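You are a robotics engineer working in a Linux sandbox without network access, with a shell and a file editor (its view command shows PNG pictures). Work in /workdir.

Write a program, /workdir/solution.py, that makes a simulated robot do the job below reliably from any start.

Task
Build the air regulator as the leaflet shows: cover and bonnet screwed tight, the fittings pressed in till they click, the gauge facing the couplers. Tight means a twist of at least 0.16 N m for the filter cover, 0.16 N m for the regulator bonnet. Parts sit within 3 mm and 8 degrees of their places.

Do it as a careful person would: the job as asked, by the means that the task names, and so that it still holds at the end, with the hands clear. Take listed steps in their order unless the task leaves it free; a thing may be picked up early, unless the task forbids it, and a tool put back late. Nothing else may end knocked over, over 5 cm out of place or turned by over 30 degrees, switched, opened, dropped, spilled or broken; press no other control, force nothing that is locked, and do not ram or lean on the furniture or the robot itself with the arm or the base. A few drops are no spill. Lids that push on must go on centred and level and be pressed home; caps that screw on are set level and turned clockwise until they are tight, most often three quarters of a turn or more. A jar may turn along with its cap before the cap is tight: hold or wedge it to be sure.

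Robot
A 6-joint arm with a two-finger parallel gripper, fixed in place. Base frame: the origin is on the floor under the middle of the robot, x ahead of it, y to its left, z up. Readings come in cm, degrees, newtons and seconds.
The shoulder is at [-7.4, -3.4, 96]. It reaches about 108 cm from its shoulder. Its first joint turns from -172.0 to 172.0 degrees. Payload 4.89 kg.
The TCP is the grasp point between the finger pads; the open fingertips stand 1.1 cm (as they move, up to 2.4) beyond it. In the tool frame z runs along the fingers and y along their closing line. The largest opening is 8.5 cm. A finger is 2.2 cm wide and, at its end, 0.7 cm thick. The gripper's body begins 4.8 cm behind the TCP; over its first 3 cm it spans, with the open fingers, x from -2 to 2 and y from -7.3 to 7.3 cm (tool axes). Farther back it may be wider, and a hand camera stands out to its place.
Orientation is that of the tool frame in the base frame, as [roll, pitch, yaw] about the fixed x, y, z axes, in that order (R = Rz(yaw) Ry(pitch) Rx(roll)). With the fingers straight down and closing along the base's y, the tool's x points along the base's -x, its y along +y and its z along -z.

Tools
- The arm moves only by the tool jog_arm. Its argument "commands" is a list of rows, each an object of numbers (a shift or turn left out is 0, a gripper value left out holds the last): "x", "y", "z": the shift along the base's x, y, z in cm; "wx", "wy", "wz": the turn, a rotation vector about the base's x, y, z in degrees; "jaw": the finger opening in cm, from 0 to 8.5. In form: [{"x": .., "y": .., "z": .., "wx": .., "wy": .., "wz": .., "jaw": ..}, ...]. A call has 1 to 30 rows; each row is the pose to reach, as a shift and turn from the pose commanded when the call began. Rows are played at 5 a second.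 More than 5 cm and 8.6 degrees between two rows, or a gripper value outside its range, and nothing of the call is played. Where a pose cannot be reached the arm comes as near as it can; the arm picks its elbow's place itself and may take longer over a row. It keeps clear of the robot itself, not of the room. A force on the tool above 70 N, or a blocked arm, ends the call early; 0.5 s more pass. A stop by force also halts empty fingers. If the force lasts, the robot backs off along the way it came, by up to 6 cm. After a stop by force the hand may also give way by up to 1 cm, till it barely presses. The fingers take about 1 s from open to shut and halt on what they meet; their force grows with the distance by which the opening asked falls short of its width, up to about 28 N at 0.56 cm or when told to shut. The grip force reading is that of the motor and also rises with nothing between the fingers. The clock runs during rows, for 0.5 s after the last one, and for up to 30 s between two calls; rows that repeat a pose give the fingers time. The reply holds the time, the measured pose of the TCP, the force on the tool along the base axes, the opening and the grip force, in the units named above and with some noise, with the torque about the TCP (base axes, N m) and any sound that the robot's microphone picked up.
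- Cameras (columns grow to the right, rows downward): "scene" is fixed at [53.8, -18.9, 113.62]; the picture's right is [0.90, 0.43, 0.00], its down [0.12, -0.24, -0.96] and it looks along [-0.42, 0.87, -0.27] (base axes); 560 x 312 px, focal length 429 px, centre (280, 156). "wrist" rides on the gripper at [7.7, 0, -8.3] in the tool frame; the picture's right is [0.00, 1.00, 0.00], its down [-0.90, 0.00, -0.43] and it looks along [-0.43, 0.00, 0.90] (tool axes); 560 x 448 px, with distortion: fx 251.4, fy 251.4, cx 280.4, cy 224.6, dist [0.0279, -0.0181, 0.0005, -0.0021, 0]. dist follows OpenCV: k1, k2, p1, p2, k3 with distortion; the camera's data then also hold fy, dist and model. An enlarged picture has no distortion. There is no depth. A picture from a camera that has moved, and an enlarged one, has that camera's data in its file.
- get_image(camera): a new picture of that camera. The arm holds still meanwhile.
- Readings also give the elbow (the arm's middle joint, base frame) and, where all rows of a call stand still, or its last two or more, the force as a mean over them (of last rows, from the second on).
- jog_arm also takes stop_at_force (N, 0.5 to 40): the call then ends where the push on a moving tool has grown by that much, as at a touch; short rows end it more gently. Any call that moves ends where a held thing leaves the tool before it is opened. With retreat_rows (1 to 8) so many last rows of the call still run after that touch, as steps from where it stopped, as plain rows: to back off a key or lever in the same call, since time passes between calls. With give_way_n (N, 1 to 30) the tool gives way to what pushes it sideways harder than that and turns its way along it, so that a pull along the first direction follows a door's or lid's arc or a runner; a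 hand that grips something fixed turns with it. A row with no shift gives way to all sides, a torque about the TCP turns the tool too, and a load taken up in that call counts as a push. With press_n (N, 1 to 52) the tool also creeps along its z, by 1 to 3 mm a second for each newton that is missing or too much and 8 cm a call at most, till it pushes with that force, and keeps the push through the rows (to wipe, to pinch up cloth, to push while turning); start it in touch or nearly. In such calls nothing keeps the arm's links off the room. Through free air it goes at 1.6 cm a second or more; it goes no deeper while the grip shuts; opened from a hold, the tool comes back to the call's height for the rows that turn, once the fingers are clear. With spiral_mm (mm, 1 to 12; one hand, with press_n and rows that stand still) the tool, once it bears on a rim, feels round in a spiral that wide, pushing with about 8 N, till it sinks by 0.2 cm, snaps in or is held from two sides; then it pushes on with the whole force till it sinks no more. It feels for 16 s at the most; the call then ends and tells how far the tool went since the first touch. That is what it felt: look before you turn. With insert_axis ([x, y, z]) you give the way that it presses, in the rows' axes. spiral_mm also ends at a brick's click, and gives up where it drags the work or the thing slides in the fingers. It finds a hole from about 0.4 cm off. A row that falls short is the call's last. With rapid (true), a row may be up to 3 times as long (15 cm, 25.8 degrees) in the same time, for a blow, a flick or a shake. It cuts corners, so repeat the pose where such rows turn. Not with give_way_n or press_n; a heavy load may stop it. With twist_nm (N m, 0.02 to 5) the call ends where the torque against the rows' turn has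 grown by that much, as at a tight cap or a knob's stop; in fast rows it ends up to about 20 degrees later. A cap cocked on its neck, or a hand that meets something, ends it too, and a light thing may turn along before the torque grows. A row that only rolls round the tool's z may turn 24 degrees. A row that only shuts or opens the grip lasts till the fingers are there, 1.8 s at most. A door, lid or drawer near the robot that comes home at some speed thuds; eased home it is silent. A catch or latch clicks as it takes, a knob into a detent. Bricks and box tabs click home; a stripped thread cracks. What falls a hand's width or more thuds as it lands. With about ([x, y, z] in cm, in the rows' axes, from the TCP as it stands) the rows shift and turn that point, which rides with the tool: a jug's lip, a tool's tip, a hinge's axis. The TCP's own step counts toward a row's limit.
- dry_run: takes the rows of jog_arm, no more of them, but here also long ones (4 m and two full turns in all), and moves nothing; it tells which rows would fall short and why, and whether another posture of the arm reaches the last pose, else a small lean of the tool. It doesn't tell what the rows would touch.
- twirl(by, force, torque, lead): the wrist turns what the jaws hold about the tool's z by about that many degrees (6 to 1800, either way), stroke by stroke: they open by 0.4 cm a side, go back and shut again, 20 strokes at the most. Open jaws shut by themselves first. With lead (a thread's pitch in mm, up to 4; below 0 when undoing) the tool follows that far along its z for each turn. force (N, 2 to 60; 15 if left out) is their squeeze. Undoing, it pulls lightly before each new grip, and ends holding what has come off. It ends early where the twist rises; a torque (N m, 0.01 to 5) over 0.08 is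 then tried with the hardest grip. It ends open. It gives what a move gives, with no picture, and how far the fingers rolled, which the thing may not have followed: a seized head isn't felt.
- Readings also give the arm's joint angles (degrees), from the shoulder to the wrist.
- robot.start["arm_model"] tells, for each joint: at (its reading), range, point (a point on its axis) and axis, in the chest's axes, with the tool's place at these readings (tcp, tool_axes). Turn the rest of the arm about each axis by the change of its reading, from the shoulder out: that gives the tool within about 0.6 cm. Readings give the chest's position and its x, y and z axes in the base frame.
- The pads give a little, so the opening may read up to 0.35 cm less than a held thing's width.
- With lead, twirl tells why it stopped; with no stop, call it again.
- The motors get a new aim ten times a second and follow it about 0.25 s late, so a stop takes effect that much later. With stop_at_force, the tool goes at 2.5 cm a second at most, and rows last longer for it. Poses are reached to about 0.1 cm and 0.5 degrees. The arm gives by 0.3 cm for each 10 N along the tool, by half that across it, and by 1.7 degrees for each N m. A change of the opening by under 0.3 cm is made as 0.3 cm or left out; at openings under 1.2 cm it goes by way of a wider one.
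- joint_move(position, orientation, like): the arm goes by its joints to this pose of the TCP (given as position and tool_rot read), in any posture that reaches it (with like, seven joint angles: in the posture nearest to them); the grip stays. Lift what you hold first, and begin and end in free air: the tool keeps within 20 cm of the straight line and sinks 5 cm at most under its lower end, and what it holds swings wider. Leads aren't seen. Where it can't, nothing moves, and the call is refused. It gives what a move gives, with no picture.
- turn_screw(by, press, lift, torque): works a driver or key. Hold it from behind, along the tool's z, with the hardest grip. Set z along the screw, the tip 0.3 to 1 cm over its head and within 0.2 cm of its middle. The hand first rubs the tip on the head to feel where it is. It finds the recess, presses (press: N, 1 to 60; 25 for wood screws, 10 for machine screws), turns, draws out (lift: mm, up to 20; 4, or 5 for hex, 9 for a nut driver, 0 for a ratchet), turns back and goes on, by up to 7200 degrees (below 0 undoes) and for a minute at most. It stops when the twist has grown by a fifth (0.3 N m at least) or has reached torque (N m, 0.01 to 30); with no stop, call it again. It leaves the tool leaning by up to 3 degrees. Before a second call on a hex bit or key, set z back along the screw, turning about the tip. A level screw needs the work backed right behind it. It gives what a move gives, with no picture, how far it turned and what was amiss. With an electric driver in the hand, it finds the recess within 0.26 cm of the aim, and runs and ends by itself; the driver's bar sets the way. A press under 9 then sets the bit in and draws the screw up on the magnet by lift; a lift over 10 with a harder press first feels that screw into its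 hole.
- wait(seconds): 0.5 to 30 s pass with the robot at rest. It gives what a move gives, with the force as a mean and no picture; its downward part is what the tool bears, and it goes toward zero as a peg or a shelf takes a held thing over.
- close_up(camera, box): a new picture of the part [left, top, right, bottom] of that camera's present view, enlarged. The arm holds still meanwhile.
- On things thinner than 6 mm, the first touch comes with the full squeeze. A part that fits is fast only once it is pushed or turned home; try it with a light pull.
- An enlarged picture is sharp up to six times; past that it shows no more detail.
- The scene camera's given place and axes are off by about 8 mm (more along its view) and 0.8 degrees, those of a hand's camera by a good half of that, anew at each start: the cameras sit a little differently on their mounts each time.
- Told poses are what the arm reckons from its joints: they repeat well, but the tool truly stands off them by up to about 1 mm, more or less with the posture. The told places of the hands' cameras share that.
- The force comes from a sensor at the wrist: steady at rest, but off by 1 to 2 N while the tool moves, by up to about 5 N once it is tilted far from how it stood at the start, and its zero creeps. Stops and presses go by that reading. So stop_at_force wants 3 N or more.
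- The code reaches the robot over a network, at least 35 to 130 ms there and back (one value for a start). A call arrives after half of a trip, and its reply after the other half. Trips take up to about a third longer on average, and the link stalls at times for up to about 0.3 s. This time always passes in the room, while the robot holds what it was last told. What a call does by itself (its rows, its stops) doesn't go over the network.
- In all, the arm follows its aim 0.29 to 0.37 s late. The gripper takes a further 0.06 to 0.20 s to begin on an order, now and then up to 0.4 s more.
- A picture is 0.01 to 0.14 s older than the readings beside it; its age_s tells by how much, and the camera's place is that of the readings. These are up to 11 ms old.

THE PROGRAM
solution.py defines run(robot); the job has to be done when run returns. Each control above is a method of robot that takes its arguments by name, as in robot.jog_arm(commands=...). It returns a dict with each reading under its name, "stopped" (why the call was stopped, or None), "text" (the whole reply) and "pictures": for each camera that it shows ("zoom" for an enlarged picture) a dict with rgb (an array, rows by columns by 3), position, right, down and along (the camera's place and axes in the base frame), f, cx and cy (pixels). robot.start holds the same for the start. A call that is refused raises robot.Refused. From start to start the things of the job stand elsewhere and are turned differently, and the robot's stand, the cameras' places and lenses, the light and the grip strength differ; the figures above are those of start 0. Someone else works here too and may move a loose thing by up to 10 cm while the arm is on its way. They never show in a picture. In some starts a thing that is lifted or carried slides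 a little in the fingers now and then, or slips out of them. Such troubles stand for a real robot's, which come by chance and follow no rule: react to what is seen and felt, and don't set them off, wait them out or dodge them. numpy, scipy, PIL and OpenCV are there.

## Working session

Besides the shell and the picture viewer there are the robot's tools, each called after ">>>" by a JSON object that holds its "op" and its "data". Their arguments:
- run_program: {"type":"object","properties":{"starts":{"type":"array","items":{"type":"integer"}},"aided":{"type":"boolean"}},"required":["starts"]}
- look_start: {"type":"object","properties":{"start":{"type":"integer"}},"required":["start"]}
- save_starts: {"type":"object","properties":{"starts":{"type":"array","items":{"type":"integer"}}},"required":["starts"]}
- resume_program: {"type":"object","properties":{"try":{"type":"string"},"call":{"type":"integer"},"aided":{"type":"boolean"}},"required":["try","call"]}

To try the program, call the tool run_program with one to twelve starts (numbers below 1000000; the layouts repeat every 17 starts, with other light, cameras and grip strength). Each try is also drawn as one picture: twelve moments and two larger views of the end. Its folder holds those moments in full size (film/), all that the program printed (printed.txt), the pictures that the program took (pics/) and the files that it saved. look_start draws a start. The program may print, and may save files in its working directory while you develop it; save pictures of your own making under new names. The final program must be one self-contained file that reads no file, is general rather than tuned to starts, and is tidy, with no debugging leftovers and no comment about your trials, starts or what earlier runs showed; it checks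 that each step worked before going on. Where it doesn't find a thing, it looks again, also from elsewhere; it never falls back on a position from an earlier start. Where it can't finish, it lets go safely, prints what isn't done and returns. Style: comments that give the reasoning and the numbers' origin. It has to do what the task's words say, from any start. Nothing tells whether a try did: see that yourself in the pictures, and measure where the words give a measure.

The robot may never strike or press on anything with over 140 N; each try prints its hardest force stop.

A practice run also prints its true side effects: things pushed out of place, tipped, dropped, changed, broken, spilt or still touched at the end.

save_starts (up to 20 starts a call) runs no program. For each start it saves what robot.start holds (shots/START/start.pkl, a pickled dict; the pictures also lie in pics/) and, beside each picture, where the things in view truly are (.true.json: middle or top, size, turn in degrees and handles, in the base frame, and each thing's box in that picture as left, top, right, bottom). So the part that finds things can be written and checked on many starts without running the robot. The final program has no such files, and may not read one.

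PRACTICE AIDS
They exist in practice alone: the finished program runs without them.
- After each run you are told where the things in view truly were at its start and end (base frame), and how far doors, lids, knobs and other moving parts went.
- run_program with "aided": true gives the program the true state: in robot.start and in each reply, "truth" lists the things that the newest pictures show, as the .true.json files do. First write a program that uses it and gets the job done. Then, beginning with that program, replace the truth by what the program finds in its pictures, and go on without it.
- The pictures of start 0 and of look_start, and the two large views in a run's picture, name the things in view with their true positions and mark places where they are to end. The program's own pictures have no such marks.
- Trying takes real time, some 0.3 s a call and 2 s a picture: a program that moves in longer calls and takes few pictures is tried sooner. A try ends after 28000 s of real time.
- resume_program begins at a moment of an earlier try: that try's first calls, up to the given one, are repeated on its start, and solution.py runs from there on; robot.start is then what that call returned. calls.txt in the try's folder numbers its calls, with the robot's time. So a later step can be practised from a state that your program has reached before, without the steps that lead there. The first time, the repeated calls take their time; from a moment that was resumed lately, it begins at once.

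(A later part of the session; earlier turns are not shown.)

```bash
cd /workdir/dev; cat p00_head.py p10_arm.py p20_shapes.py; cat mk.sh x3.py ed.py
```

```text
import contextlib
import functools
import itertools
import math

import cv2
import numpy as np
from scipy.optimize import least_squares
from scipy.spatial.transform import Rotation


# ----------------------------------------------------------------------------
# Poses. A pose is a 4 x 4 matrix; lengths are in cm and angles in degrees.
# ----------------------------------------------------------------------------

UP = np.array([0.0, 0.0, 1.0])


class Trouble(Exception):
    """A step did not work out; the caller looks again and tries anew."""


def unit(v):
    v = np.asarray(v, float)
    return v / np.maximum(np.linalg.norm(v, axis=-1, keepdims=True), 1e-12)


def dot(a, b):
    return np.sum(a * b, -1)


def heading(degrees):
    a = math.radians(degrees)
    return np.array([math.cos(a), math.sin(a), 0.0])


def azimuth(v):
    return math.degrees(math.atan2(v[1], v[0]))


def angle_between(a, b):
    return math.degrees(math.acos(np.clip(unit(a) @ unit(b), -1.0, 1.0)))


def turn(vector):
    """The rotation matrix of a rotation vector."""
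    return cv2.Rodrigues(np.radians(np.asarray(vector, float)))[0]


def turn_vector(rotation):
    return Rotation.from_matrix(rotation).as_rotvec(degrees=True)


def pose(position=(0, 0, 0), rotation=np.eye(3)):
    result = np.eye(4)
    result[:3, :3] = rotation
    result[:3, 3] = position
    return result


def frame(z, x):
    """The rotation whose z is `z` and whose x comes as near to `x` as it can."""
    z = unit(z)
    y = unit(np.cross(z, x))
    return np.column_stack([np.cross(y, z), y, z])


def inverse(t):
    return pose(-t[:3, :3].T @ t[:3, 3], t[:3, :3].T)


def carry(t, points):
    return np.asarray(points, float) @ t[:3, :3].T + t[:3, 3]


def shifted(t, by):
    return pose(t[:3, 3] + by, t[:3, :3])


def turned(t, vector, about):
    rotation = turn(vector)
    return pose(rotation @ (t[:3, 3] - about) + about, rotation @ t[:3, :3])


def spins(t, step):
    """The pose turned about its own z, all the way round."""
    return np.array([t @ pose(rotation=turn(UP * angle)) for angle in range(0, 360, step)])


def gap_between(a, b):
    """The distance and the angle between two poses."""
    cosine = (np.trace(a[:3, :3].T @ b[:3, :3]) - 1) / 2
    return (float(np.linalg.norm(a[:3, 3] - b[:3, 3])),
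            math.degrees(math.acos(np.clip(cosine, -1.0, 1.0))))


def line(a, b, step=4.5, swing=8.0):
    """The poses after `a` on the straight way to `b`."""
    distance, angle = gap_between(a, b)
    count = max(1, math.ceil(max(distance / step, angle / swing)))
    shift, vector = b[:3, 3] - a[:3, 3], turn_vector(b[:3, :3] @ a[:3, :3].T)
    return [pose(a[:3, 3] + shift * k, turn(vector * k) @ a[:3, :3])
            for k in np.arange(1, count + 1) / count]


# ----------------------------------------------------------------------------
# The arm
# ----------------------------------------------------------------------------

class Kinematics:
    """The six joints in closed form, elbow up, with the lengths that the robot tells."""

    HOUSING = 6.6  # the radius of the balls round the forearm and the wrist

    def __init__(self, start):
        model = start["arm_model"]
        used = [0, 1, 3, 4, 5, 6]  # the third entry is a joint that this arm lacks
        chest = np.array(start["chest position"], float)
        points = np.array(model["point"], float)[used] + chest
        axes = np.array(model["axis"], float)[used]
        self.limits = np.array(model["range"], float)[used]
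        self.base = points[0]
        across = axes[1]
        self.upper = np.linalg.norm(np.cross(points[2] - points[1], across))
        self.fore = np.linalg.norm(np.cross(points[3] - points[2], across))
        self.offset = (points[4] - points[0]) @ across
        self.knuckle = (points[4] - points[5]) @ axes[4]
        self.hand = (np.array(model["tcp"]) + chest - points[4]) @ axes[5]

    def solve(self, tools):
        """The joint angles for each tool pose, and how many degrees they have to spare."""
        tools = np.asarray(tools)
        x, y, z, position = tools[:, :3].transpose(2, 0, 1)
        wrist = position - self.hand * z - self.base
        span = np.maximum(np.hypot(wrist[:, 0], wrist[:, 1]), self.offset)
        q1 = np.arctan2(wrist[:, 1], wrist[:, 0]) - np.arcsin(self.offset / span)
        out = np.column_stack([np.cos(q1), np.sin(q1), 0 * q1])
        pitch = np.arctan2(dot(z, out), -z[:, 2])
        knuckle = np.cos(pitch)[:, None] * out + np.sin(pitch)[:, None] * UP
        first = wrist - self.knuckle * knuckle
        r, h = dot(first, out), first[:, 2]
        cosine = (r * r + h * h - self.upper ** 2 - self.fore ** 2) / (2 * self.upper * self.fore)
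        q3 = np.arccos(np.clip(cosine, -1, 1))
        q2 = np.arctan2(r, h) - np.arctan2(self.fore * np.sin(q3), self.upper + self.fore * np.cos(q3))
        q5 = np.arccos(np.clip(dot(z, np.cross(UP, out)), -1, 1))
        q6 = np.arctan2(dot(y, knuckle), -dot(x, knuckle))
        q = np.degrees(np.column_stack([q1, q2, q3, pitch + q2 + q3, q5, q6]))
        spares = [np.minimum(q - self.limits[:, 0], self.limits[:, 1] - q).min(1)]
        # Near a straight elbow or wrist, small steps of the tool take large ones of the joints.
        spares += [(q[:, 2] - 12) / 2, (q[:, 4] - 12) / 2]
        # The robot keeps its gripper off its forearm, its wrist off its pedestal and its elbow
        # off its back; these are the bounds that dry_run gives for that.
        spares += [146 - q[:, 4], 1.5 * (r - 15.5 - 0.7 * np.maximum(-6 - h, 0)),
                   q[:, 1] + 12 + 0.6 * np.maximum(50 - q[:, 0], 0)]
        return q, np.min(spares, 0)

    def links(self, q):
        """For rows of joint angles: the elbow, the forearm's end, and the axes of the three wrist joints."""
        q1, q2, q3, q4, q5, _ = np.radians(q).T[..., None]
        out = np.hstack([np.cos(q1), np.sin(q1), 0 * q1])
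        across = np.cross(UP, out)
        elbow = self.base + self.upper * (np.sin(q2) * out + np.cos(q2) * UP)
        end = elbow + self.fore * (np.sin(q2 + q3) * out + np.cos(q2 + q3) * UP)
        knuckle = np.cos(q4 - q2 - q3) * out + np.sin(q4 - q2 - q3) * UP
        return elbow, end, across, knuckle, np.sin(q5) * np.cross(across, knuckle) + np.cos(q5) * across

    def rotations(self, q):
        """The tool's rotation for rows of joint angles."""
        *_, knuckle, z = self.links(q)
        q6 = np.radians(q[:, 5:])
        x = -np.cos(q6) * knuckle - np.sin(q6) * np.cross(z, knuckle)
        return np.stack([x, np.cross(z, x), z], -1)

    def housings(self, q):
        """The centres of balls that cover the forearm's end and the wrist's housings."""
        elbow, end, across, knuckle, _ = self.links(q)
        corner = end + self.offset * across
        return np.stack([end + k * across for k in (-2, 1, 4.5, 8.5)] + [corner + k * knuckle for k in (-2, 2)]
                        + [end + k * (elbow - end) for k in (0.15, 0.3, 0.45)], 1)


class Arm:
    """Plays lists of tool poses and keeps the newest readings."""

    ROWS = 30

    def __init__(self, robot):
        self.robot = robot
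        self.kinematics = Kinematics(robot.start)
        self.clicks = 0  # how many have been heard
        self.read(robot.start)
        self.aim = self.tool
        self.jaw = self.gap

    def call(self, control, **arguments):
        try:
            return getattr(self.robot, control)(**arguments)
        except self.robot.Refused as refusal:
            raise Trouble(f"{control} was refused: {refusal}") from refusal

    def read(self, reply):
        self.reply = reply
        self.clicks += any(word in str(reply.get("heard")) for word in ("snap", "click"))
        rotation = Rotation.from_euler("xyz", reply["tool_rot"], degrees=True).as_matrix()
        self.tool = pose(reply["position"], rotation)
        self.force = np.array(reply["wrist_force"], float)
        self.gap = reply["finger_gap"]
        return reply

    def play(self, poses, jaw=None, **options):
        """Go through the poses. Returns why the robot stopped early, if it did."""
        if jaw is not None:
            self.jaw = float(np.clip(jaw, 0.0, 8.5))
        for first in range(0, len(poses), self.ROWS):
            chunk, rows = poses[first:first + self.ROWS], []
            for t in chunk:
                values = [*(t[:3, 3] - self.aim[:3, 3]), *turn_vector(t[:3, :3] @ self.aim[:3, :3].T)]
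                row = dict(zip(("x", "y", "z", "wx", "wy", "wz"), (round(float(v), 4) for v in values)))
                rows.append(row if jaw is None else dict(row, jaw=self.jaw))
            reply = self.read(self.call("jog_arm", commands=rows, **options))
            stopped = reply["stopped"] or ("out of reach" if "out of reach" in reply["text"] else "")
            if stopped or gap_between(self.tool, chunk[-1])[0] > 1.5:
                self.aim = self.tool
                return stopped or "fell short"
            self.aim = chunk[-1]
        return ""


# ----------------------------------------------------------------------------
# Shapes. The sizes were measured on enlarged pictures of the parts. Each part
# has its z along its axis, with z = 0 at the end that goes onto the block.
# ----------------------------------------------------------------------------

MATERIALS = ("wood", "brass", "black", "steel", "white", "green", "sky", "red", "yellow", "blue", "stand")


class Lathe:
    """A turned piece: its outline as (radius, height, material up to the next point)."""

    CELL = 0.02

    def __init__(self, outline, place=np.eye(4), square=False):
        self.place, self.back, self.square = place, inverse(place), square
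        self.outline = np.array([point[:2] for point in outline], float)
        self.materials = [MATERIALS.index(point[2]) for point in outline[:-1]]
        # A map of the section, shaved by 0.04 cm so that the surface does not hide itself.
        cells = np.round(self.outline / self.CELL).astype(np.int32) + (0, 5)
        width, height = cells.max(0) + 6
        both = np.zeros((height, 2 * width), np.uint8)
        for side in (1, -1):
            cv2.fillPoly(both, [(cells * (side, 1) + (width, 0)).astype(np.int32)], 1)
        self.section = cv2.erode(both, np.ones((7, 7), np.uint8))[:, width:].astype(bool)

    def contains(self, points):
        local = carry(self.back, points)
        x, y = np.abs(local[..., 0]), np.abs(local[..., 1])
        radius = np.maximum(x, y) if self.square else np.hypot(x, y)
        rows = np.clip(local[..., 2] / self.CELL + 5.5, 0, self.section.shape[0] - 1)
        columns = np.minimum(radius / self.CELL + 0.5, self.section.shape[1] - 1)
        return self.section[rows.astype(int), columns.astype(int)]

    def hull(self):
        """Cylinders (place, half sizes) that cover the piece: its thick span, and its thin ends."""
        radii, heights = self.outline.T * np.array([[1.42 if self.square else 1], [1]])
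        thick = heights[radii > 0.75 * radii.max()]
        spans = [(thick.min(), thick.max(), radii.max())]
        for end in (heights < thick.min(), heights > thick.max()):
            if end.any():
                spans.append((min(heights[end].min(), thick.max()), max(heights[end].max(), thick.min()),
                              radii[end].max()))
        return [(self.place @ pose(UP * (low + high) / 2), (radius, (high - low) / 2)) for low, high, radius in spans]

    def ring(self, radius, height, spacing):
        """Points round the piece, with the outward direction at each."""
        count = 4 * max(2, round(radius * math.pi / 2 / spacing))
        angles = (np.arange(count) + 0.5) * 2 * math.pi / count
        out = np.column_stack([np.cos(angles), np.sin(angles), np.zeros(count)])
        if not self.square:
            return out * radius + height * UP, out
        out = out / np.abs(out).max(1, keepdims=True)
        return out * radius + height * UP, np.trunc(out * 1.0001)

    def skin(self, spacing):
        """Points over the surface, with their normals and materials."""
        points, normals, materials = [], [], []
        for a, b, material in zip(self.outline, self.outline[1:], self.materials):
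            length = np.linalg.norm(b - a)
            count = int(length / spacing + 0.6)
            for k in (np.arange(count) + 0.5) / max(count, 1):
                ring, out = self.ring(*(a + (b - a) * k), spacing)
                points.append(ring)
                normals.append((out * (b - a)[1] - UP * (b - a)[0]) / length)
                materials += [material] * len(ring)
        return (carry(self.place, np.vstack(points)), np.vstack(normals) @ self.place[:3, :3].T,
                np.array(materials))

    def edges(self, eye, spacing):
        """Points and directions of the rims, and of the flanks as seen from `eye`."""
        eye = carry(self.back, eye)
        points, directions = [], []
        for radius, height in self.outline:
            if radius > 0:
                ring, out = self.ring(radius, height, 1.5 * spacing)
                points.append(ring)
                directions.append(np.cross(UP, out))
        for (r0, h0), (r1, h1) in zip(self.outline, self.outline[1:]):
            count = int((h1 - h0) / spacing * 1.5 + 0.5)
            if count < 1:
                continue
            if self.square:
                sides = [np.array([x, y, 0.0]) for x in (1, -1) for y in (1, -1)]
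            else:
                cosine = (r0 + (r1 - r0) / (h1 - h0) * (eye[2] - h0)) / max(math.hypot(*eye[:2]), 1e-6)
                half = math.degrees(math.acos(cosine)) if abs(cosine) < 1 else None
                sides = [] if half is None else [heading(azimuth(eye) + s * half) for s in (1, -1)]
            for side in sides:
                a, b = side * r0 + h0 * UP, side * r1 + h1 * UP
                points.append(a + (b - a) * (np.arange(count)[:, None] + 0.5) / count)
                directions.append(np.tile(unit(b - a), (count, 1)))
        return carry(self.place, np.vstack(points)), np.vstack(directions) @ self.place[:3, :3].T


class Part:
    """One of the parts to be fitted.

    `port` is where it goes and `seat` the height of its lower end over the block's top once
    it is home. `rests` are the ways in which it can rest on a table at z = 0, the usual one first.
    """

    layer = None

    def __init__(self, name, kind, length, pieces, port, seat, holds, rests):
        self.name, self.kind, self.length, self.pieces = name, kind, length, pieces
        self.port, self.seat = port, seat
        # By its ends, a cap is taken low down, so that the pad spans its mouth.
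        low = 1.0 if kind == "cap" else 0.0
        self.holds = holds + [Hold((low, -0.45, length / 2), (low, 0.45, length / 2), length, UP, spare=True)]
        if kind == "fitting":
            self.holds.append(Hold(UP * 0.2, UP * 1.3, 1.0, spare=True))
        self.middle = UP * length / 2
        self.rests = [shifted(rest, -carry(rest, self.middle) * (1, 1, 0)) for rest in rests]
        skins = [piece.skin(0.28) for piece in pieces]
        self.points, self.normals, self.materials = (np.concatenate(column) for column in zip(*skins))
        self.colour = MATERIALS[np.bincount(self.materials).argmax()]
        self.radius = max(piece.outline[:, 0].max() for piece in pieces)
        self.hull = [cylinder for piece in pieces for cylinder in piece.hull()]

    def rests_on(self, floor, place):
        """Whether the pose is one of the part's rests on a floor of that height."""
        height = carry(place, self.middle)[2] - floor
        return any(abs(carry(rest, self.middle)[2] - height) < 0.2 and np.abs(rest - place)[2, :3].max() < 0.05
                   for rest in self.rests)

    @functools.lru_cache(None)
    def looks(self, direction):
        """Seen from that direction: surface points, their materials and weights, and a halo of
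        points 0.4 cm outside the outline."""
        towards = unit(direction)
        facing = self.normals @ towards
        seen = np.nonzero(facing > 0.3)[0]
        seen = seen[~self.hidden(self.points[seen], self.middle + 35 * towards)]
        seen = seen[::1 + len(seen) // 200]
        materials = self.materials[seen]
        # A small patch of another material tells more than its share of the area.
        weights = facing[seen] / np.sqrt(np.bincount(materials, facing[seen])[materials] + 10)
        axes = frame(towards, (0.6, 0.7, 0.4))[:, :2]
        mask = np.zeros((120, 120), np.uint8)
        mask[tuple(np.int32((self.points - self.middle) @ axes * 10 + 60.5).T[::-1])] = 1
        mask = cv2.dilate(mask, cv2.getStructuringElement(cv2.MORPH_ELLIPSE, (9, 9)))
        border = cv2.findContours(mask, cv2.RETR_EXTERNAL, cv2.CHAIN_APPROX_NONE)[0][0][::3, 0]
        return self.points[seen], materials, weights / weights.sum(), self.middle + (border - 60) / 10 @ axes.T

    def hidden(self, points, eye):
        steps = np.linspace(0.25, 2.6, 26)[:, None] ** 2
        rays = points[:, None] + unit(eye - points)[:, None] * steps
        return np.any([piece.contains(rays).any(1) for piece in self.pieces], 0)

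    def edges(self, eye, spacing):
        points, directions = (np.vstack(c) for c in zip(*(p.edges(eye, spacing) for p in self.pieces)))
        seen = ~self.hidden(points, eye)
        return points[seen], directions[seen]


class Coil(Part):
    """A spring is full of edges, so only the border of its colour is traced."""

    def edges(self, eye, spacing):
        points, directions = super().edges(eye, spacing)
        rays = unit(points - eye)
        sides = 0.12 * unit(np.cross(directions, rays))
        along = np.linspace(-4, 4, 81)[:, None, None] * rays
        right, left = (self.pieces[0].contains(points + k * sides + along).any(0) for k in (1, -1))
        border = right != left
        return points[border], np.where(right[:, None], directions, -directions)[border]

    def layer(self, picture):
        return cv2.GaussianBlur(picture.like(self.colour), (0, 0), 1) / 2


class Hold:
    """Where the pads may take a part: on both sides of the line from `a` to `b`, `width` apart.

    `across` is their closing line; on a round part any line square to the axis will do. A spare
    hold only serves to get the part out of a tight spot.
    """

    def __init__(self, a, b, width, across=None, spare=False):
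        self.line = np.linspace(np.array(a, float), np.array(b, float), 25)
        self.length, self.width, self.across, self.spare = math.dist(a, b), width, across, spare


def round_hold(low, high, width):
    return [Hold(UP * low, UP * high, width)]


class Lines:
    """Fixed edges: points, and the edge's direction at each.

    With a `layer`, an edge is a rise in that layer of a picture, from its right to its left.
    """

    def __init__(self, points, directions, layer=None):
        self.points, self.directions, self.layer = points, directions, layer
        self.middle = points.mean(0)

    def edges(self, eye, spacing):
        return self.points, self.directions


def marks(circles, half=None):
    """Level circles (x, y, z, radius), and a rectangle with those half sizes round them."""
    circles, out = np.array(circles, float), np.array([heading(7.5 * k) for k in range(48)])
    points = [(circles[:, None, :3] + circles[:, None, 3:] * out).reshape(-1, 3)]
    directions = [np.tile(np.cross(UP, out), (len(circles), 1))]
    for along, side in itertools.product((0, 1), (1, -1)) if half else ():
        steps = np.arange(0.6 - half[along], half[along] - 0.6, 0.3)
        points.append(np.outer(steps, np.eye(3)[along]) + side * half[1 - along] * np.eye(3)[1 - along])
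        directions.append(np.tile(np.eye(3)[along], (len(steps), 1)))
    return Lines(np.vstack(points), np.vstack(directions))


PAD_HALF, PAD_LENGTH = 1.1, 3.75


def fingertip(gap):
    """How far the fingertips stand beyond the TCP; they swing on links 5.5 cm long."""
    return math.sqrt(5.5 ** 2 - (gap / 2 - 0.68) ** 2) - 3.1


def pad_faces(gap):
    """The grey sides of the finger pads, in the tool frame, where black borders on them."""
    tip, points, directions = fingertip(gap), [], []
    for side in (1, -1):
        inner, outer = side * (gap / 2 + 0.14), side * (gap / 2 + 0.655)
        corners = np.array([(PAD_HALF, y, tip - back) for y, back in
                            ((inner, 0.2), (inner, PAD_LENGTH), (outer, PAD_LENGTH), (outer, 1.5))])
        for a, b in zip(corners, corners[1:]):
            points.append(np.linspace(a, b, 18)[2:-2])
            directions.append(np.tile(side * unit(b - a), (14, 1)))
    return Lines(np.vstack(points), np.vstack(directions), lambda picture: picture.tones[..., 0])


# The block's frame lies in the middle of its top; x runs to the right and y to the back,
# as the leaflet shows it.
BLOCK_HALF, BLOCK_HEIGHT, NECK_HEIGHT = (10.2, 5.0), 2.8, 1.0
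PORTS = {"in": (-8.2, -3.1), "red": (-4.1, -3.1), "yellow": (0.0, -3.1), "blue": (4.1, -3.1),
         "safe": (8.2, -3.1), "filter": (-6.8, 2.12), "valve": (0.2, 2.12), "gauge": (7.2, 2.12)}
RINGS = ("red", "yellow", "blue")
NECKS = {"filter": (1.55, 1.36), "valve": (1.35, 1.15)}  # the radii of their top faces
RING_CIRCLES = [(*PORTS[port], 0, radius) for port in RINGS for radius in (1.4, 0.73)]
RING_MARKS = marks(RING_CIRCLES)
BLOCK_MARKS = marks(RING_CIRCLES + [(*PORTS[port], 0, 0.62) for port in ("in", "safe", "gauge")]
                    + [(*PORTS[port], NECK_HEIGHT, radius) for port in NECKS for radius in NECKS[port]],
                    BLOCK_HALF)

# A wooden stand's frame lies in the middle of its top, with x along its three holes.
STAND_HALF, STAND_HEIGHT = (8.0, 2.5), 2.2
STAND_MARKS = marks([(x, 0, 0, 0.6) for x in (-5.3, 0, 5.3)], STAND_HALF)
# The leaflet is an A3 card that leans back on a prop.
LEAFLET_HALF, LEAFLET_LEAN, LEAFLET_DEPTH = (21.0, 14.85), 27.0, 19.3

# All fittings end in the same brass stem with an O-ring.
STEM_LENGTH = 1.4
STEM = [(0, 0, "brass"), (0.35, 0, "brass"), (0.5, 0.18, "brass"), (0.5, 0.5, "black"),
        (0.5, 0.7, "brass"), (0.5, STEM_LENGTH, "brass")]
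STANDING = np.eye(4)


def lying(height, slope=0.0, x=-UP):
    """On its side, with the axis at that height where z = 0."""
    return pose(UP * height, frame((1, 0, math.tan(math.radians(slope))), x))


def upside_down(length):
    return pose(UP * length, frame(-UP, (1, 0, 0)))


def coupler(colour):
    outline = STEM + [(0.95, 1.4, "brass"), (0.95, 2.6, colour), (1.1, 2.62, colour), (1.1, 4.78, colour),
                      (0.92, 4.88, "brass"), (0.9, 5.2, "brass"), (0.55, 5.2, "brass"), (0.55, 4.4, "brass"),
                      (0, 4.4)]
    part = Part(colour + " coupler", "fitting", 5.2, [Lathe(outline)], colour, -STEM_LENGTH,
                round_hold(2.6, 4.8, 2.2), [lying(1.1), upside_down(5.2)])
    part.colour = colour
    return part


FILTER = Part("filter element", "insert", 4.0, [Lathe(
    [(0.75, 0, "white"), (1.1, 0, "white"), (1.2, 0.12, "white"), (1.2, 3.88, "white"), (1.1, 4, "white"),
     (0.75, 4, "white"), (0.75, 0)])],
    "filter", 0.0, round_hold(0.1, 3.9, 2.4), [STANDING, lying(1.2)])
COVER = Part("filter cover", "cap", 5.3, [Lathe(
    [(1.78, 0, "sky"), (2.1, 0, "sky"), (2.1, 4.4, "sky"), (2.05, 4.85, "sky"), (1.6, 5.3, "sky"), (0, 5.3, "sky"),
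     (0, 4.9, "sky"), (1.78, 4.9, "sky"), (1.78, 0)])],
    "filter", 0.0, round_hold(0, 4.5, 4.2), [lying(2.1), STANDING, upside_down(5.3)])
PLUNGER = Part("valve plunger", "insert", 5.0, [Lathe(
    [(0, 0, "brass"), (0.88, 0, "brass"), (1, 0.15, "brass"), (1, 0.55, "black"), (1, 0.8, "brass"),
     (1, 2.5, "brass"), (0.9, 2.6, "brass"), (0.6, 2.6, "brass"), (0.6, 4.75, "brass"), (0.42, 5, "brass"), (0, 5)])],
    "valve", -1.6, round_hold(0.2, 2.5, 2.0) + round_hold(2.6, 4.75, 1.2), [STANDING, lying(1.0)])
# The spring is drawn as the tube that its coils fill; their ends rise and fall by a pitch of 0.4 cm.
SPRING = Coil("coil spring", "insert", 3.0, [Lathe(
    [(0.7, 0.25, "green"), (0.98, 0.25, "green"), (0.98, 2.75, "green"), (0.7, 2.75, "green"), (0.7, 0.25)])],
    "valve", 1.2, round_hold(0, 3, 2.0), [STANDING, lying(1.0)])
BONNET = Part("regulator bonnet", "cap", 6.4, [Lathe(
    [(1.55, 0, "black"), (1.78, 0, "black"), (1.87, 0.12, "black"), (1.87, 4.5, "black"), (1.83, 5, "black"),
     (1.4, 5.25, "black"), (1.4, 6.25, "black"), (1.2, 6.4, "black"), (0, 6.4, "black"), (0, 4.9, "black"),
     (1.55, 4.9, "black"), (1.55, 0)])],
    "valve", 0.0, round_hold(0, 4.7, 3.8), [lying(1.9), STANDING, upside_down(6.4)])
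# The gauge's dial looks along its x.
GAUGE = Part("pressure gauge", "fitting", 6.9, [
    Lathe(STEM + [(0, STEM_LENGTH)]),
    Lathe([(0, 1.4, "brass"), (0.7, 1.4, "brass"), (0.7, 2.75, "brass"), (0, 2.75)], square=True),
    Lathe([(0, 0, "black"), (1.97, 0, "black"), (2.1, 0.13, "black"), (2.1, 2.2, "black"), (1.85, 2.2, "white"),
           (0, 2.2)], pose((-1.1, 0, 4.8), frame((1, 0, 0), UP)))],
    "gauge", -STEM_LENGTH,
    [Hold((-1.1, 0, 4.8), (1.1, 0, 4.8), 4.2, (0, 1, 0)), Hold(UP * 3.4, UP * 6.8, 2.2, (1, 0, 0))],
    [lying(1.1), lying(1.1, x=UP)])
SAFETY = Part("safety valve", "fitting", 5.8, [Lathe(
    STEM + [(0.95, 1.4, "brass"), (0.95, 2.4, "brass"), (0.8, 2.45, "brass"), (0.8, 2.9, "black"),
            (0.8, 3.2, "brass"), (0.8, 4.8, "brass"), (0.6, 5, "brass"), (0.2, 5, "steel"), (0.2, 5.4, "steel"),
            (0.5, 5.42, "steel"), (0.5, 5.7, "steel"), (0.4, 5.8, "steel"), (0, 5.8)])],
    "safe", -STEM_LENGTH, round_hold(2.6, 4.8, 1.6), [lying(1.1, -3.6)])
NIPPLE = Part("hose nipple", "fitting", 5.0, [Lathe(
    STEM[:-1] + [(0.5, 1.4, "steel"), (0.95, 1.4, "steel"), (0.95, 2.8, "steel"), (0.5, 2.92, "steel"),
                 (0.65, 3, "steel"), (0.5, 3.65, "steel"), (0.65, 3.72, "steel"), (0.5, 4.35, "steel"),
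                 (0.62, 4.42, "steel"), (0.48, 5, "steel"), (0.3, 5, "steel"), (0.3, 4.4, "steel"), (0, 4.4)])],
    "in", -STEM_LENGTH, round_hold(1.4, 2.85, 1.9), [lying(0.95)])

# The leaflet's order, steps 2 to 9.
PARTS = [FILTER, COVER, PLUNGER, SPRING, BONNET, GAUGE, SAFETY, NIPPLE,
         coupler("blue"), coupler("yellow"), coupler("red")]
#!/bin/sh
cd /workdir/dev; cat p[0-9][0-9]_*.py "$@" > ../solution.py; python -m py_compile ../solution.py


import pickle, time, traceback
LOG=[]; SPY=[None]
def fmt(v):
    if isinstance(v,np.ndarray): return str(np.round(v,2).tolist()) if v.size<5 else '@%s z%s'%(np.round(v[:3,3],2).tolist(),np.round(v[:3,2],2).tolist())
    return '%.2f'%v if isinstance(v,(float,np.floating)) else str(v)[:70]
def note(what,**k):
    s=SPY[0]; tr=''
    if 'part' in k and what in('hover','measure','grip','perched') and k['part'] in s.T:
        t=s.T[k['part']]; tr=' TRUE %s yaw %s tilt %s'%(t['centre'],t['yaw'],t['tilt'])
        if 'place' in k: tr+=' err '+fmt(carry(k['place'],[p for p in PARTS if p.name==k['part']][0].middle)-t['centre'])
    s.f.write('%3d %5.0f %s %s%s\n'%(len(LOG),s.t,what,' '.join(a+'='+fmt(b) for a,b in k.items()),tr)); s.f.flush()
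class Spy:
    def __init__(s,r): s.r=r; s.start=r.start; s.Refused=r.Refused; s.T={}; s.t=0; s.f=open('notes.txt','w')
    def __getattr__(s,n):
        def f(**k):
            r=getattr(s.r,n)(**k); s.t=r.get('time',s.t)
            for t in r.get('truth') or []: s.T[t['name']]=t
            LOG.append((n,k,dict(r)))
            if r.get('heard'): note('HEARD',sound=r['heard'])
            return r
        return f
_run=run; _print=print
def print(*a):
    if a[0]!='Fitted:': _print(len(LOG),*a)
    note('** '+' '.join(map(str,a)))
_init=Hand.__init__; HANDS=[]
def _i(self,robot): _init(self,robot); HANDS.append(self)
Hand.__init__=_i
def run(robot):
    s=SPY[0]=Spy(robot); t0=time.process_time()
    try: _run(s)
    except Exception: _print(traceback.format_exc()[-900:])
    finally:
        _print('cpu %.0f calls %d'%(time.process_time()-t0,len(LOG)))
        h=HANDS[0]; pickle.dump(dict(log=LOG,start=robot.start,correction=h.correction,wood=h.wood,block=h.scene and h.scene.block),open('log2.pkl','wb'))
def sub(f,old,new,count=1):
    s=open(f).read()
    if old not in s: return print('MISSING',f,old[:70])
    open(f,'w').write(s.replace(old,new,count))
def between(f,a,b,new):
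    s=open(f).read()
    if a not in s or (b and b not in s[s.index(a):]): return print('MISSING',f,a[:50],b)
    i=s.index(a); j=s.index(b,i) if b else len(s); open(f,'w').write(s[:i]+new+s[j:])
```

```bash
cd /workdir/dev; sed -n 292,354p p70_job.py; cat p50_hand.py
```

```text
            score, place = max(((rate([picture], part, *found, hidden, alone=False), found[0]) for found in fits),
                               key=lambda pair: pair[0])
            note("grip anew", score=score)
            if score < 0.55:
                raise Trouble(f"the {part.name} cannot be made out in the fingers")
            self.traced = trace(picture, part, place, hidden)
        note("slid", tip=(inverse(hand.tool) @ place - hand.grip)[:3, 3], angle=gap_between(place, held)[1])
        hand.grip = inverse(hand.tool) @ place

    def let_go(self):
        """Take the load off the held part, open the fingers and lift them over it."""
        hand, part = self.hand, self.hand.held
        if (hand.tool - hand.aim)[2, 3] > 0.1:
            hand.go([shifted(hand.aim, UP * (hand.tool - hand.aim)[2, 3])])
        self.scene.places[part], hand.held = hand.tool @ hand.grip, None
        hand.go([hand.aim] * 3, hand.width + LETTING_GO)
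        top = carry(self.scene.places[part], part.points)[:, 2].max()
        lowest = carry(hand.aim, outline(hand.jaw)[:, :3])[:, 2].min()
        hand.go(line(hand.aim, shifted(hand.aim, UP * max(1, top - lowest + 1)), 1.0))

    def lay_down(self, tool):
        """Lower the held part to the tool pose `tool`, or till it touches, and let it go."""
        hand = self.hand
        hand.travel(shifted(tool, UP * max(2, hand.cruising(tool, outline(hand.gap, hand.held, hand.grip)))))
        hand.go(line(hand.aim, shifted(tool, UP * 1.0), 0.5) + line(shifted(tool, UP * 1.0), tool, 0.15),
                stop_at_force=4)
        self.let_go()

    def recover(self):
        """After a trouble, let go of a fitted part, and leave a held one where it was taken, or
        failing that right below the hand."""
        hand = self.hand
        if hand.held is None and hand.gap > hand.jaw + 0.3:
            hand.go([hand.aim] * 3, hand.gap + LETTING_GO)
        try:
            if hand.held is not None:
                self.rise()
                self.lay_down(self.taken_at)
        except Trouble:
            if hand.held is not None:
                drop = carry(hand.tool @ hand.grip, hand.held.points)[:, 2].min() - self.scene.table
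                hand.go(line(hand.aim, shifted(hand.aim, -UP * drop), 0.3), stop_at_force=4)
                self.let_go()

    # -- Setting in -----------------------------------------------------------

    def entry(self, part):
        """The height at which a part's lower end can first meet something in its port."""
        tops = [other.seat + other.length for other in self.scene.fitted if other.port == part.port]
        return max(tops + [NECK_HEIGHT if part.port in NECKS else 0.0])

    def aim_at_port(self, planner):
        """Hold the part over its port, as the pictures from there show both. Returns its pose when set in."""
        hand, scene, part = self.hand, self.scene, self.hand.held
        looked = False
        for _ in range(4):
            planner.refresh()
            seat = planner.seat_for(hand.grip, hand.width, hand.aim)
            if seat is None:
                raise Trouble(f"there is no room to set the {part.name} in")
            over = shifted(seat, UP * (self.entry(part) + 2 - release_height(part))) @ inverse(hand.grip)
            hand.travel(shifted(over, UP * max(0, hand.cruising(over, outline(hand.gap, part, hand.grip)))))
            block, grip = scene.block, hand.grip

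# ----------------------------------------------------------------------------
# Moving the hand and its camera over the table
# ----------------------------------------------------------------------------

def outline(gap, part=None, grip=None):
    """The balls of the hand, and of a part in it."""
    own = hand_balls(round(gap, 1))
    if part is None:
        return own
    points = carry(grip, part.points[::11])
    return np.vstack([own, np.column_stack([points, np.full(len(points), 0.1)])])


class Hand(Arm):
    """The arm, with ways that keep clear of the scene, and the wrist camera."""

    CRUISE = 6.8  # over the table: higher than any loose part, should one have been moved
    AIM = 11.0  # the angle between the tool's z and the camera's line to what it looks at

    def __init__(self, robot):
        super().__init__(robot)
        self.lens = robot.start["pictures"]["wrist"]
        self.mount = inverse(self.tool) @ camera_pose(self.lens)
        self.correction = np.eye(4)
        self.scene = None
        self.held = None  # the part in the fingers ...
        self.grip = None  # ... its pose in the tool frame ...
        self.width = 0.0  # ... and its width between the pads
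        self.last_seen = None  # where the part in question last was
        self.wood = None  # the table's colour
        self.stops = []  # the tool poses at which something has held the arm up

    def reaches(self, tools, spare=3):
        """Which tool poses lie within reach with so many degrees to spare, and not where the arm
        has twice been held up."""
        tools, stops = np.asarray(tools), np.reshape(self.stops, (-1, 4, 4))
        distances = np.linalg.norm(tools[:, None, :3, 3] - stops[:, :3, 3], axis=-1)
        cosines = (np.einsum("aij,bij->ab", tools[:, :3, :3], stops[:, :3, :3]) - 1) / 2
        near = (distances < 4) & (cosines > math.cos(math.radians(20)))
        return (self.kinematics.solve(tools)[1] > spare) & (near.sum(1) < 2)

    def room(self, tools, shape, solids, enough=0.7, spare=3):
        """The least gap round the balls `shape` and the wrist, for each tool pose; -inf where the
        pose is out of reach."""
        tools = np.asarray(tools)
        gaps, reached = np.full(len(tools), -np.inf), self.reaches(tools, spare)
        if reached.any():
            tools = tools[reached]
            housings = self.kinematics.housings(self.kinematics.solve(tools)[0])
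            count = housings.shape[1]
            points = shape[:, :3] @ tools[:, :3, :3].transpose(0, 2, 1) + tools[:, None, :3, 3]
            points, radii = np.hstack([points, housings]), np.r_[shape[:, 3], [Kinematics.HOUSING] * count]
            # The table's height is known best, so the hand may come nearer to it.
            gaps[reached] = 3 * ((points[..., 2] - radii).min(1) - self.scene.table)
            low = np.r_[shape[:, 2] > -7, [False] * count]
            for chosen in (low, ~low):  # the fingers apart from the rest: each then has few things near it
                gaps[reached] = np.minimum(gaps[reached], clearance(points[:, chosen], radii[chosen], solids, enough))
        return gaps

    def sweep(self, a, b):
        """Close poses from `a` to `b`. The TCP goes straight while the tool turns as the
        joints would turn it, which never winds the wrist into its stop."""
        (qa, qb), spare = self.kinematics.solve([a, b])
        if spare.min() < 0:
            return None
        count = 1 + int(max(np.abs(qb - qa).sum() / 3, gap_between(a, b)[0]))
        shares = np.arange(1, count)[:, None] / count
        return [pose(*pair) for pair in zip(a[:3, 3] + (b - a)[:3, 3] * shares,
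                                            self.kinematics.rotations(qa + (qb - qa) * shares))] + [b]

    def smooth(self, poses):
        q, spare = self.kinematics.solve(poses)
        return spare.min() > 0 and np.abs(np.diff(q, axis=0)).max() < 20

    def cruising(self, tool, shape):
        """How far the tool has to rise to clear the loose parts."""
        return self.scene.table + self.CRUISE - (carry(tool, shape[:, :3])[:, 2] - shape[:, 3]).min()

    def route(self, start, goal, shape, without=None):
        """The rows to `goal`: up, across as low as the scene lets, and down. None if there is no way."""
        if self.scene is None:
            across = self.sweep(start, goal)
            return thinned(start, across) if across and self.smooth([start] + across) else None
        solids = self.scene.solids(without)
        inward = unit((self.kinematics.base - (start + goal)[:3, 3] / 2) * (1, 1, 0))
        starts, goals = ([shifted(t, UP * max(0, self.cruising(t, shape) + extra)) for extra in (0, 2, 4, 7, 11, 16, 22)]
                         for t in (start, goal))
        # The way keeps 1 cm off everything, but it may lead out of a spot that has less.
        least = min(1.0, self.room(starts, shape, solids, 1.3, 0).max() - 0.2)
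        for a, b in zip(starts, goals):
            straight = self.sweep(a, b)
            # A bend towards the robot goes round the leaflet, and one away from it round its own base.
            for bend in (0, 10, -10, 20) if straight else ():
                across = [shifted(t, inward * bend * math.sin(math.pi * (k + 1) / len(straight)))
                          for k, t in enumerate(straight)]
                poses = line(start, a, 1) + across + line(b, goal, 1)
                needs = np.minimum(max(least, -3) + 0.1 * np.arange(len(across) + 1), 1.0)
                if ((bend == 0 or len(across) > 3 * abs(bend)) and self.smooth([start] + poses)
                        and np.all(self.room([a] + across, shape, solids, 1.3, 0) > needs)):
                    return thinned(start, poses, (a, b))
        return None

    def way_to(self, goal, jaw=None):
        shape = outline(max(self.gap, self.jaw if jaw is None else jaw), self.held, self.grip)
        return self.route(self.aim, goal, shape, self.held)

    def go(self, poses, jaw=None, **options):
        """Play the poses. Returns whether a force on the tool stopped them; raises where the part
        has dropped or the arm itself was held up."""
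        way = [self.aim] + poses
        stopped = self.play(poses, jaw, **options)
        if self.held is not None and (self.gap < self.width - 0.6 or "left the tool" in stopped):
            part, self.held = self.held, None
            self.last_seen = carry(self.tool @ self.grip, part.middle)
            raise Trouble(f"the {part.name} slipped out of the fingers")
        if "blocked" in stopped or "out of reach" in stopped:
            self.stops += [self.tool] * 2
            # The way that it came is known to be free.
            reached = np.argmin([np.dot(gap_between(self.tool, t), (1, 0.3)) for t in way])
            back = way[:max(1, reached)][::-1]
            self.play(line(self.aim, back[0]) + back[1:])
            raise Trouble("the arm was held up")
        return stopped

    def twirl(self, **arguments):
        """Returns why the robot stopped turning."""
        self.read(self.call("twirl", **arguments))
        self.aim, self.jaw = self.tool, self.gap
        note("twirl", rolled=self.reply.get("fingers rolled"), stopped=self.reply["stopped"], force=self.force, gap=self.gap)
        return self.reply["stopped"] or ""

    def travel(self, goal, jaw=None):
        rows = self.way_to(goal, jaw)
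        if rows is None:
            raise Trouble("no free way")
        # The fingers change their opening only once the hand has risen.
        low = 0 if jaw is None or self.scene is None else sum(1 for _ in itertools.takewhile(
            lambda t: math.dist(t[:2, 3], self.aim[:2, 3]) < 0.01 and t[2, 3] > self.aim[2, 3], rows[:-1]))
        if self.go(rows[:low]) or self.go(rows[low:] + [goal], jaw):
            self.stops += [self.tool] * 2
            raise Trouble("the hand met something on its way")

    def view(self, point, distance, yaw, lean):
        """The tool pose from which the camera sees `point` in the middle of the field above the fingers."""
        rotation = frame(-UP, heading(yaw))
        rotation = turn(-rotation[:, 1] * lean) @ rotation
        ray = rotation @ turn((0, -self.AIM, 0)) @ UP
        return pose(point - distance * ray - rotation @ self.mount[:3, 3], rotation)

    def face(self, point, distance, yaws, leans=(0, 12, 24, 36, 46)):
        """Bring the camera over a point, as upright as the arm's reach and the scene allow."""
        for lean, yaw in itertools.product(leans, yaws):
            goal = self.view(point, distance, yaw, lean)
            jaw = 8.5 if self.held is None else None
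            if self.reaches([goal])[0] and self.way_to(goal, jaw):
                return self.travel(goal, jaw)
        raise Trouble("no view of that place")

    def shoot(self, points=None):
        """An enlarged picture that just holds the points, or else of the field above the fingers."""
        size = np.array(self.lens["rgb"].shape[1::-1])
        if points is None:
            # The open fingertips come into view 35 degrees from the tool's z.
            points = carry(self.tool @ pose(self.mount[:3, 3]),
                           [turn((0, -angle, 0)) @ UP * 30 for angle in (2 * self.AIM - 34, 34)])
        local = carry(inverse(self.tool @ self.mount @ self.correction), points)
        pixels = self.lens["f"] * local[:, :2] / np.maximum(local[:, 2:], 1) + (self.lens["cx"], self.lens["cy"])
        low, high = np.clip(pixels.min(0), 0, size), np.clip(pixels.max(0), 0, size)
        span = size * max(1 / 6, ((high - low) / size).max())
        corner = np.clip((low + high - span) / 2, 0, size - span)
        reply = self.call("close_up", camera="wrist", box=[int(v) for v in (*corner, *(corner + span))])
        picture = Picture(reply["pictures"]["zoom"], self.correction)
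        picture.sort_colours(self.wood)
        # The arm is at rest and free now, so the next rows count from where it truly is.
        self.aim = self.tool = picture.told @ inverse(self.mount)
        return picture


def around(centre, radius):
    return centre + radius * np.vstack([np.eye(3), -np.eye(3)])


def thinned(start, poses, corners=()):
    """As few of the poses as the limit on a row (5 cm, 8.6 degrees) allows."""
    rows = [start]
    for here, then in zip(poses, poses[1:]):
        distance, angle = gap_between(rows[-1], then)
        corner = any(np.allclose(here, t) for t in corners) and gap_between(rows[-1], here)[0] > 0.5
        if distance > 4.5 or angle > 8 or corner:
            rows.append(here)
    return rows[1:] + poses[-1:]
```

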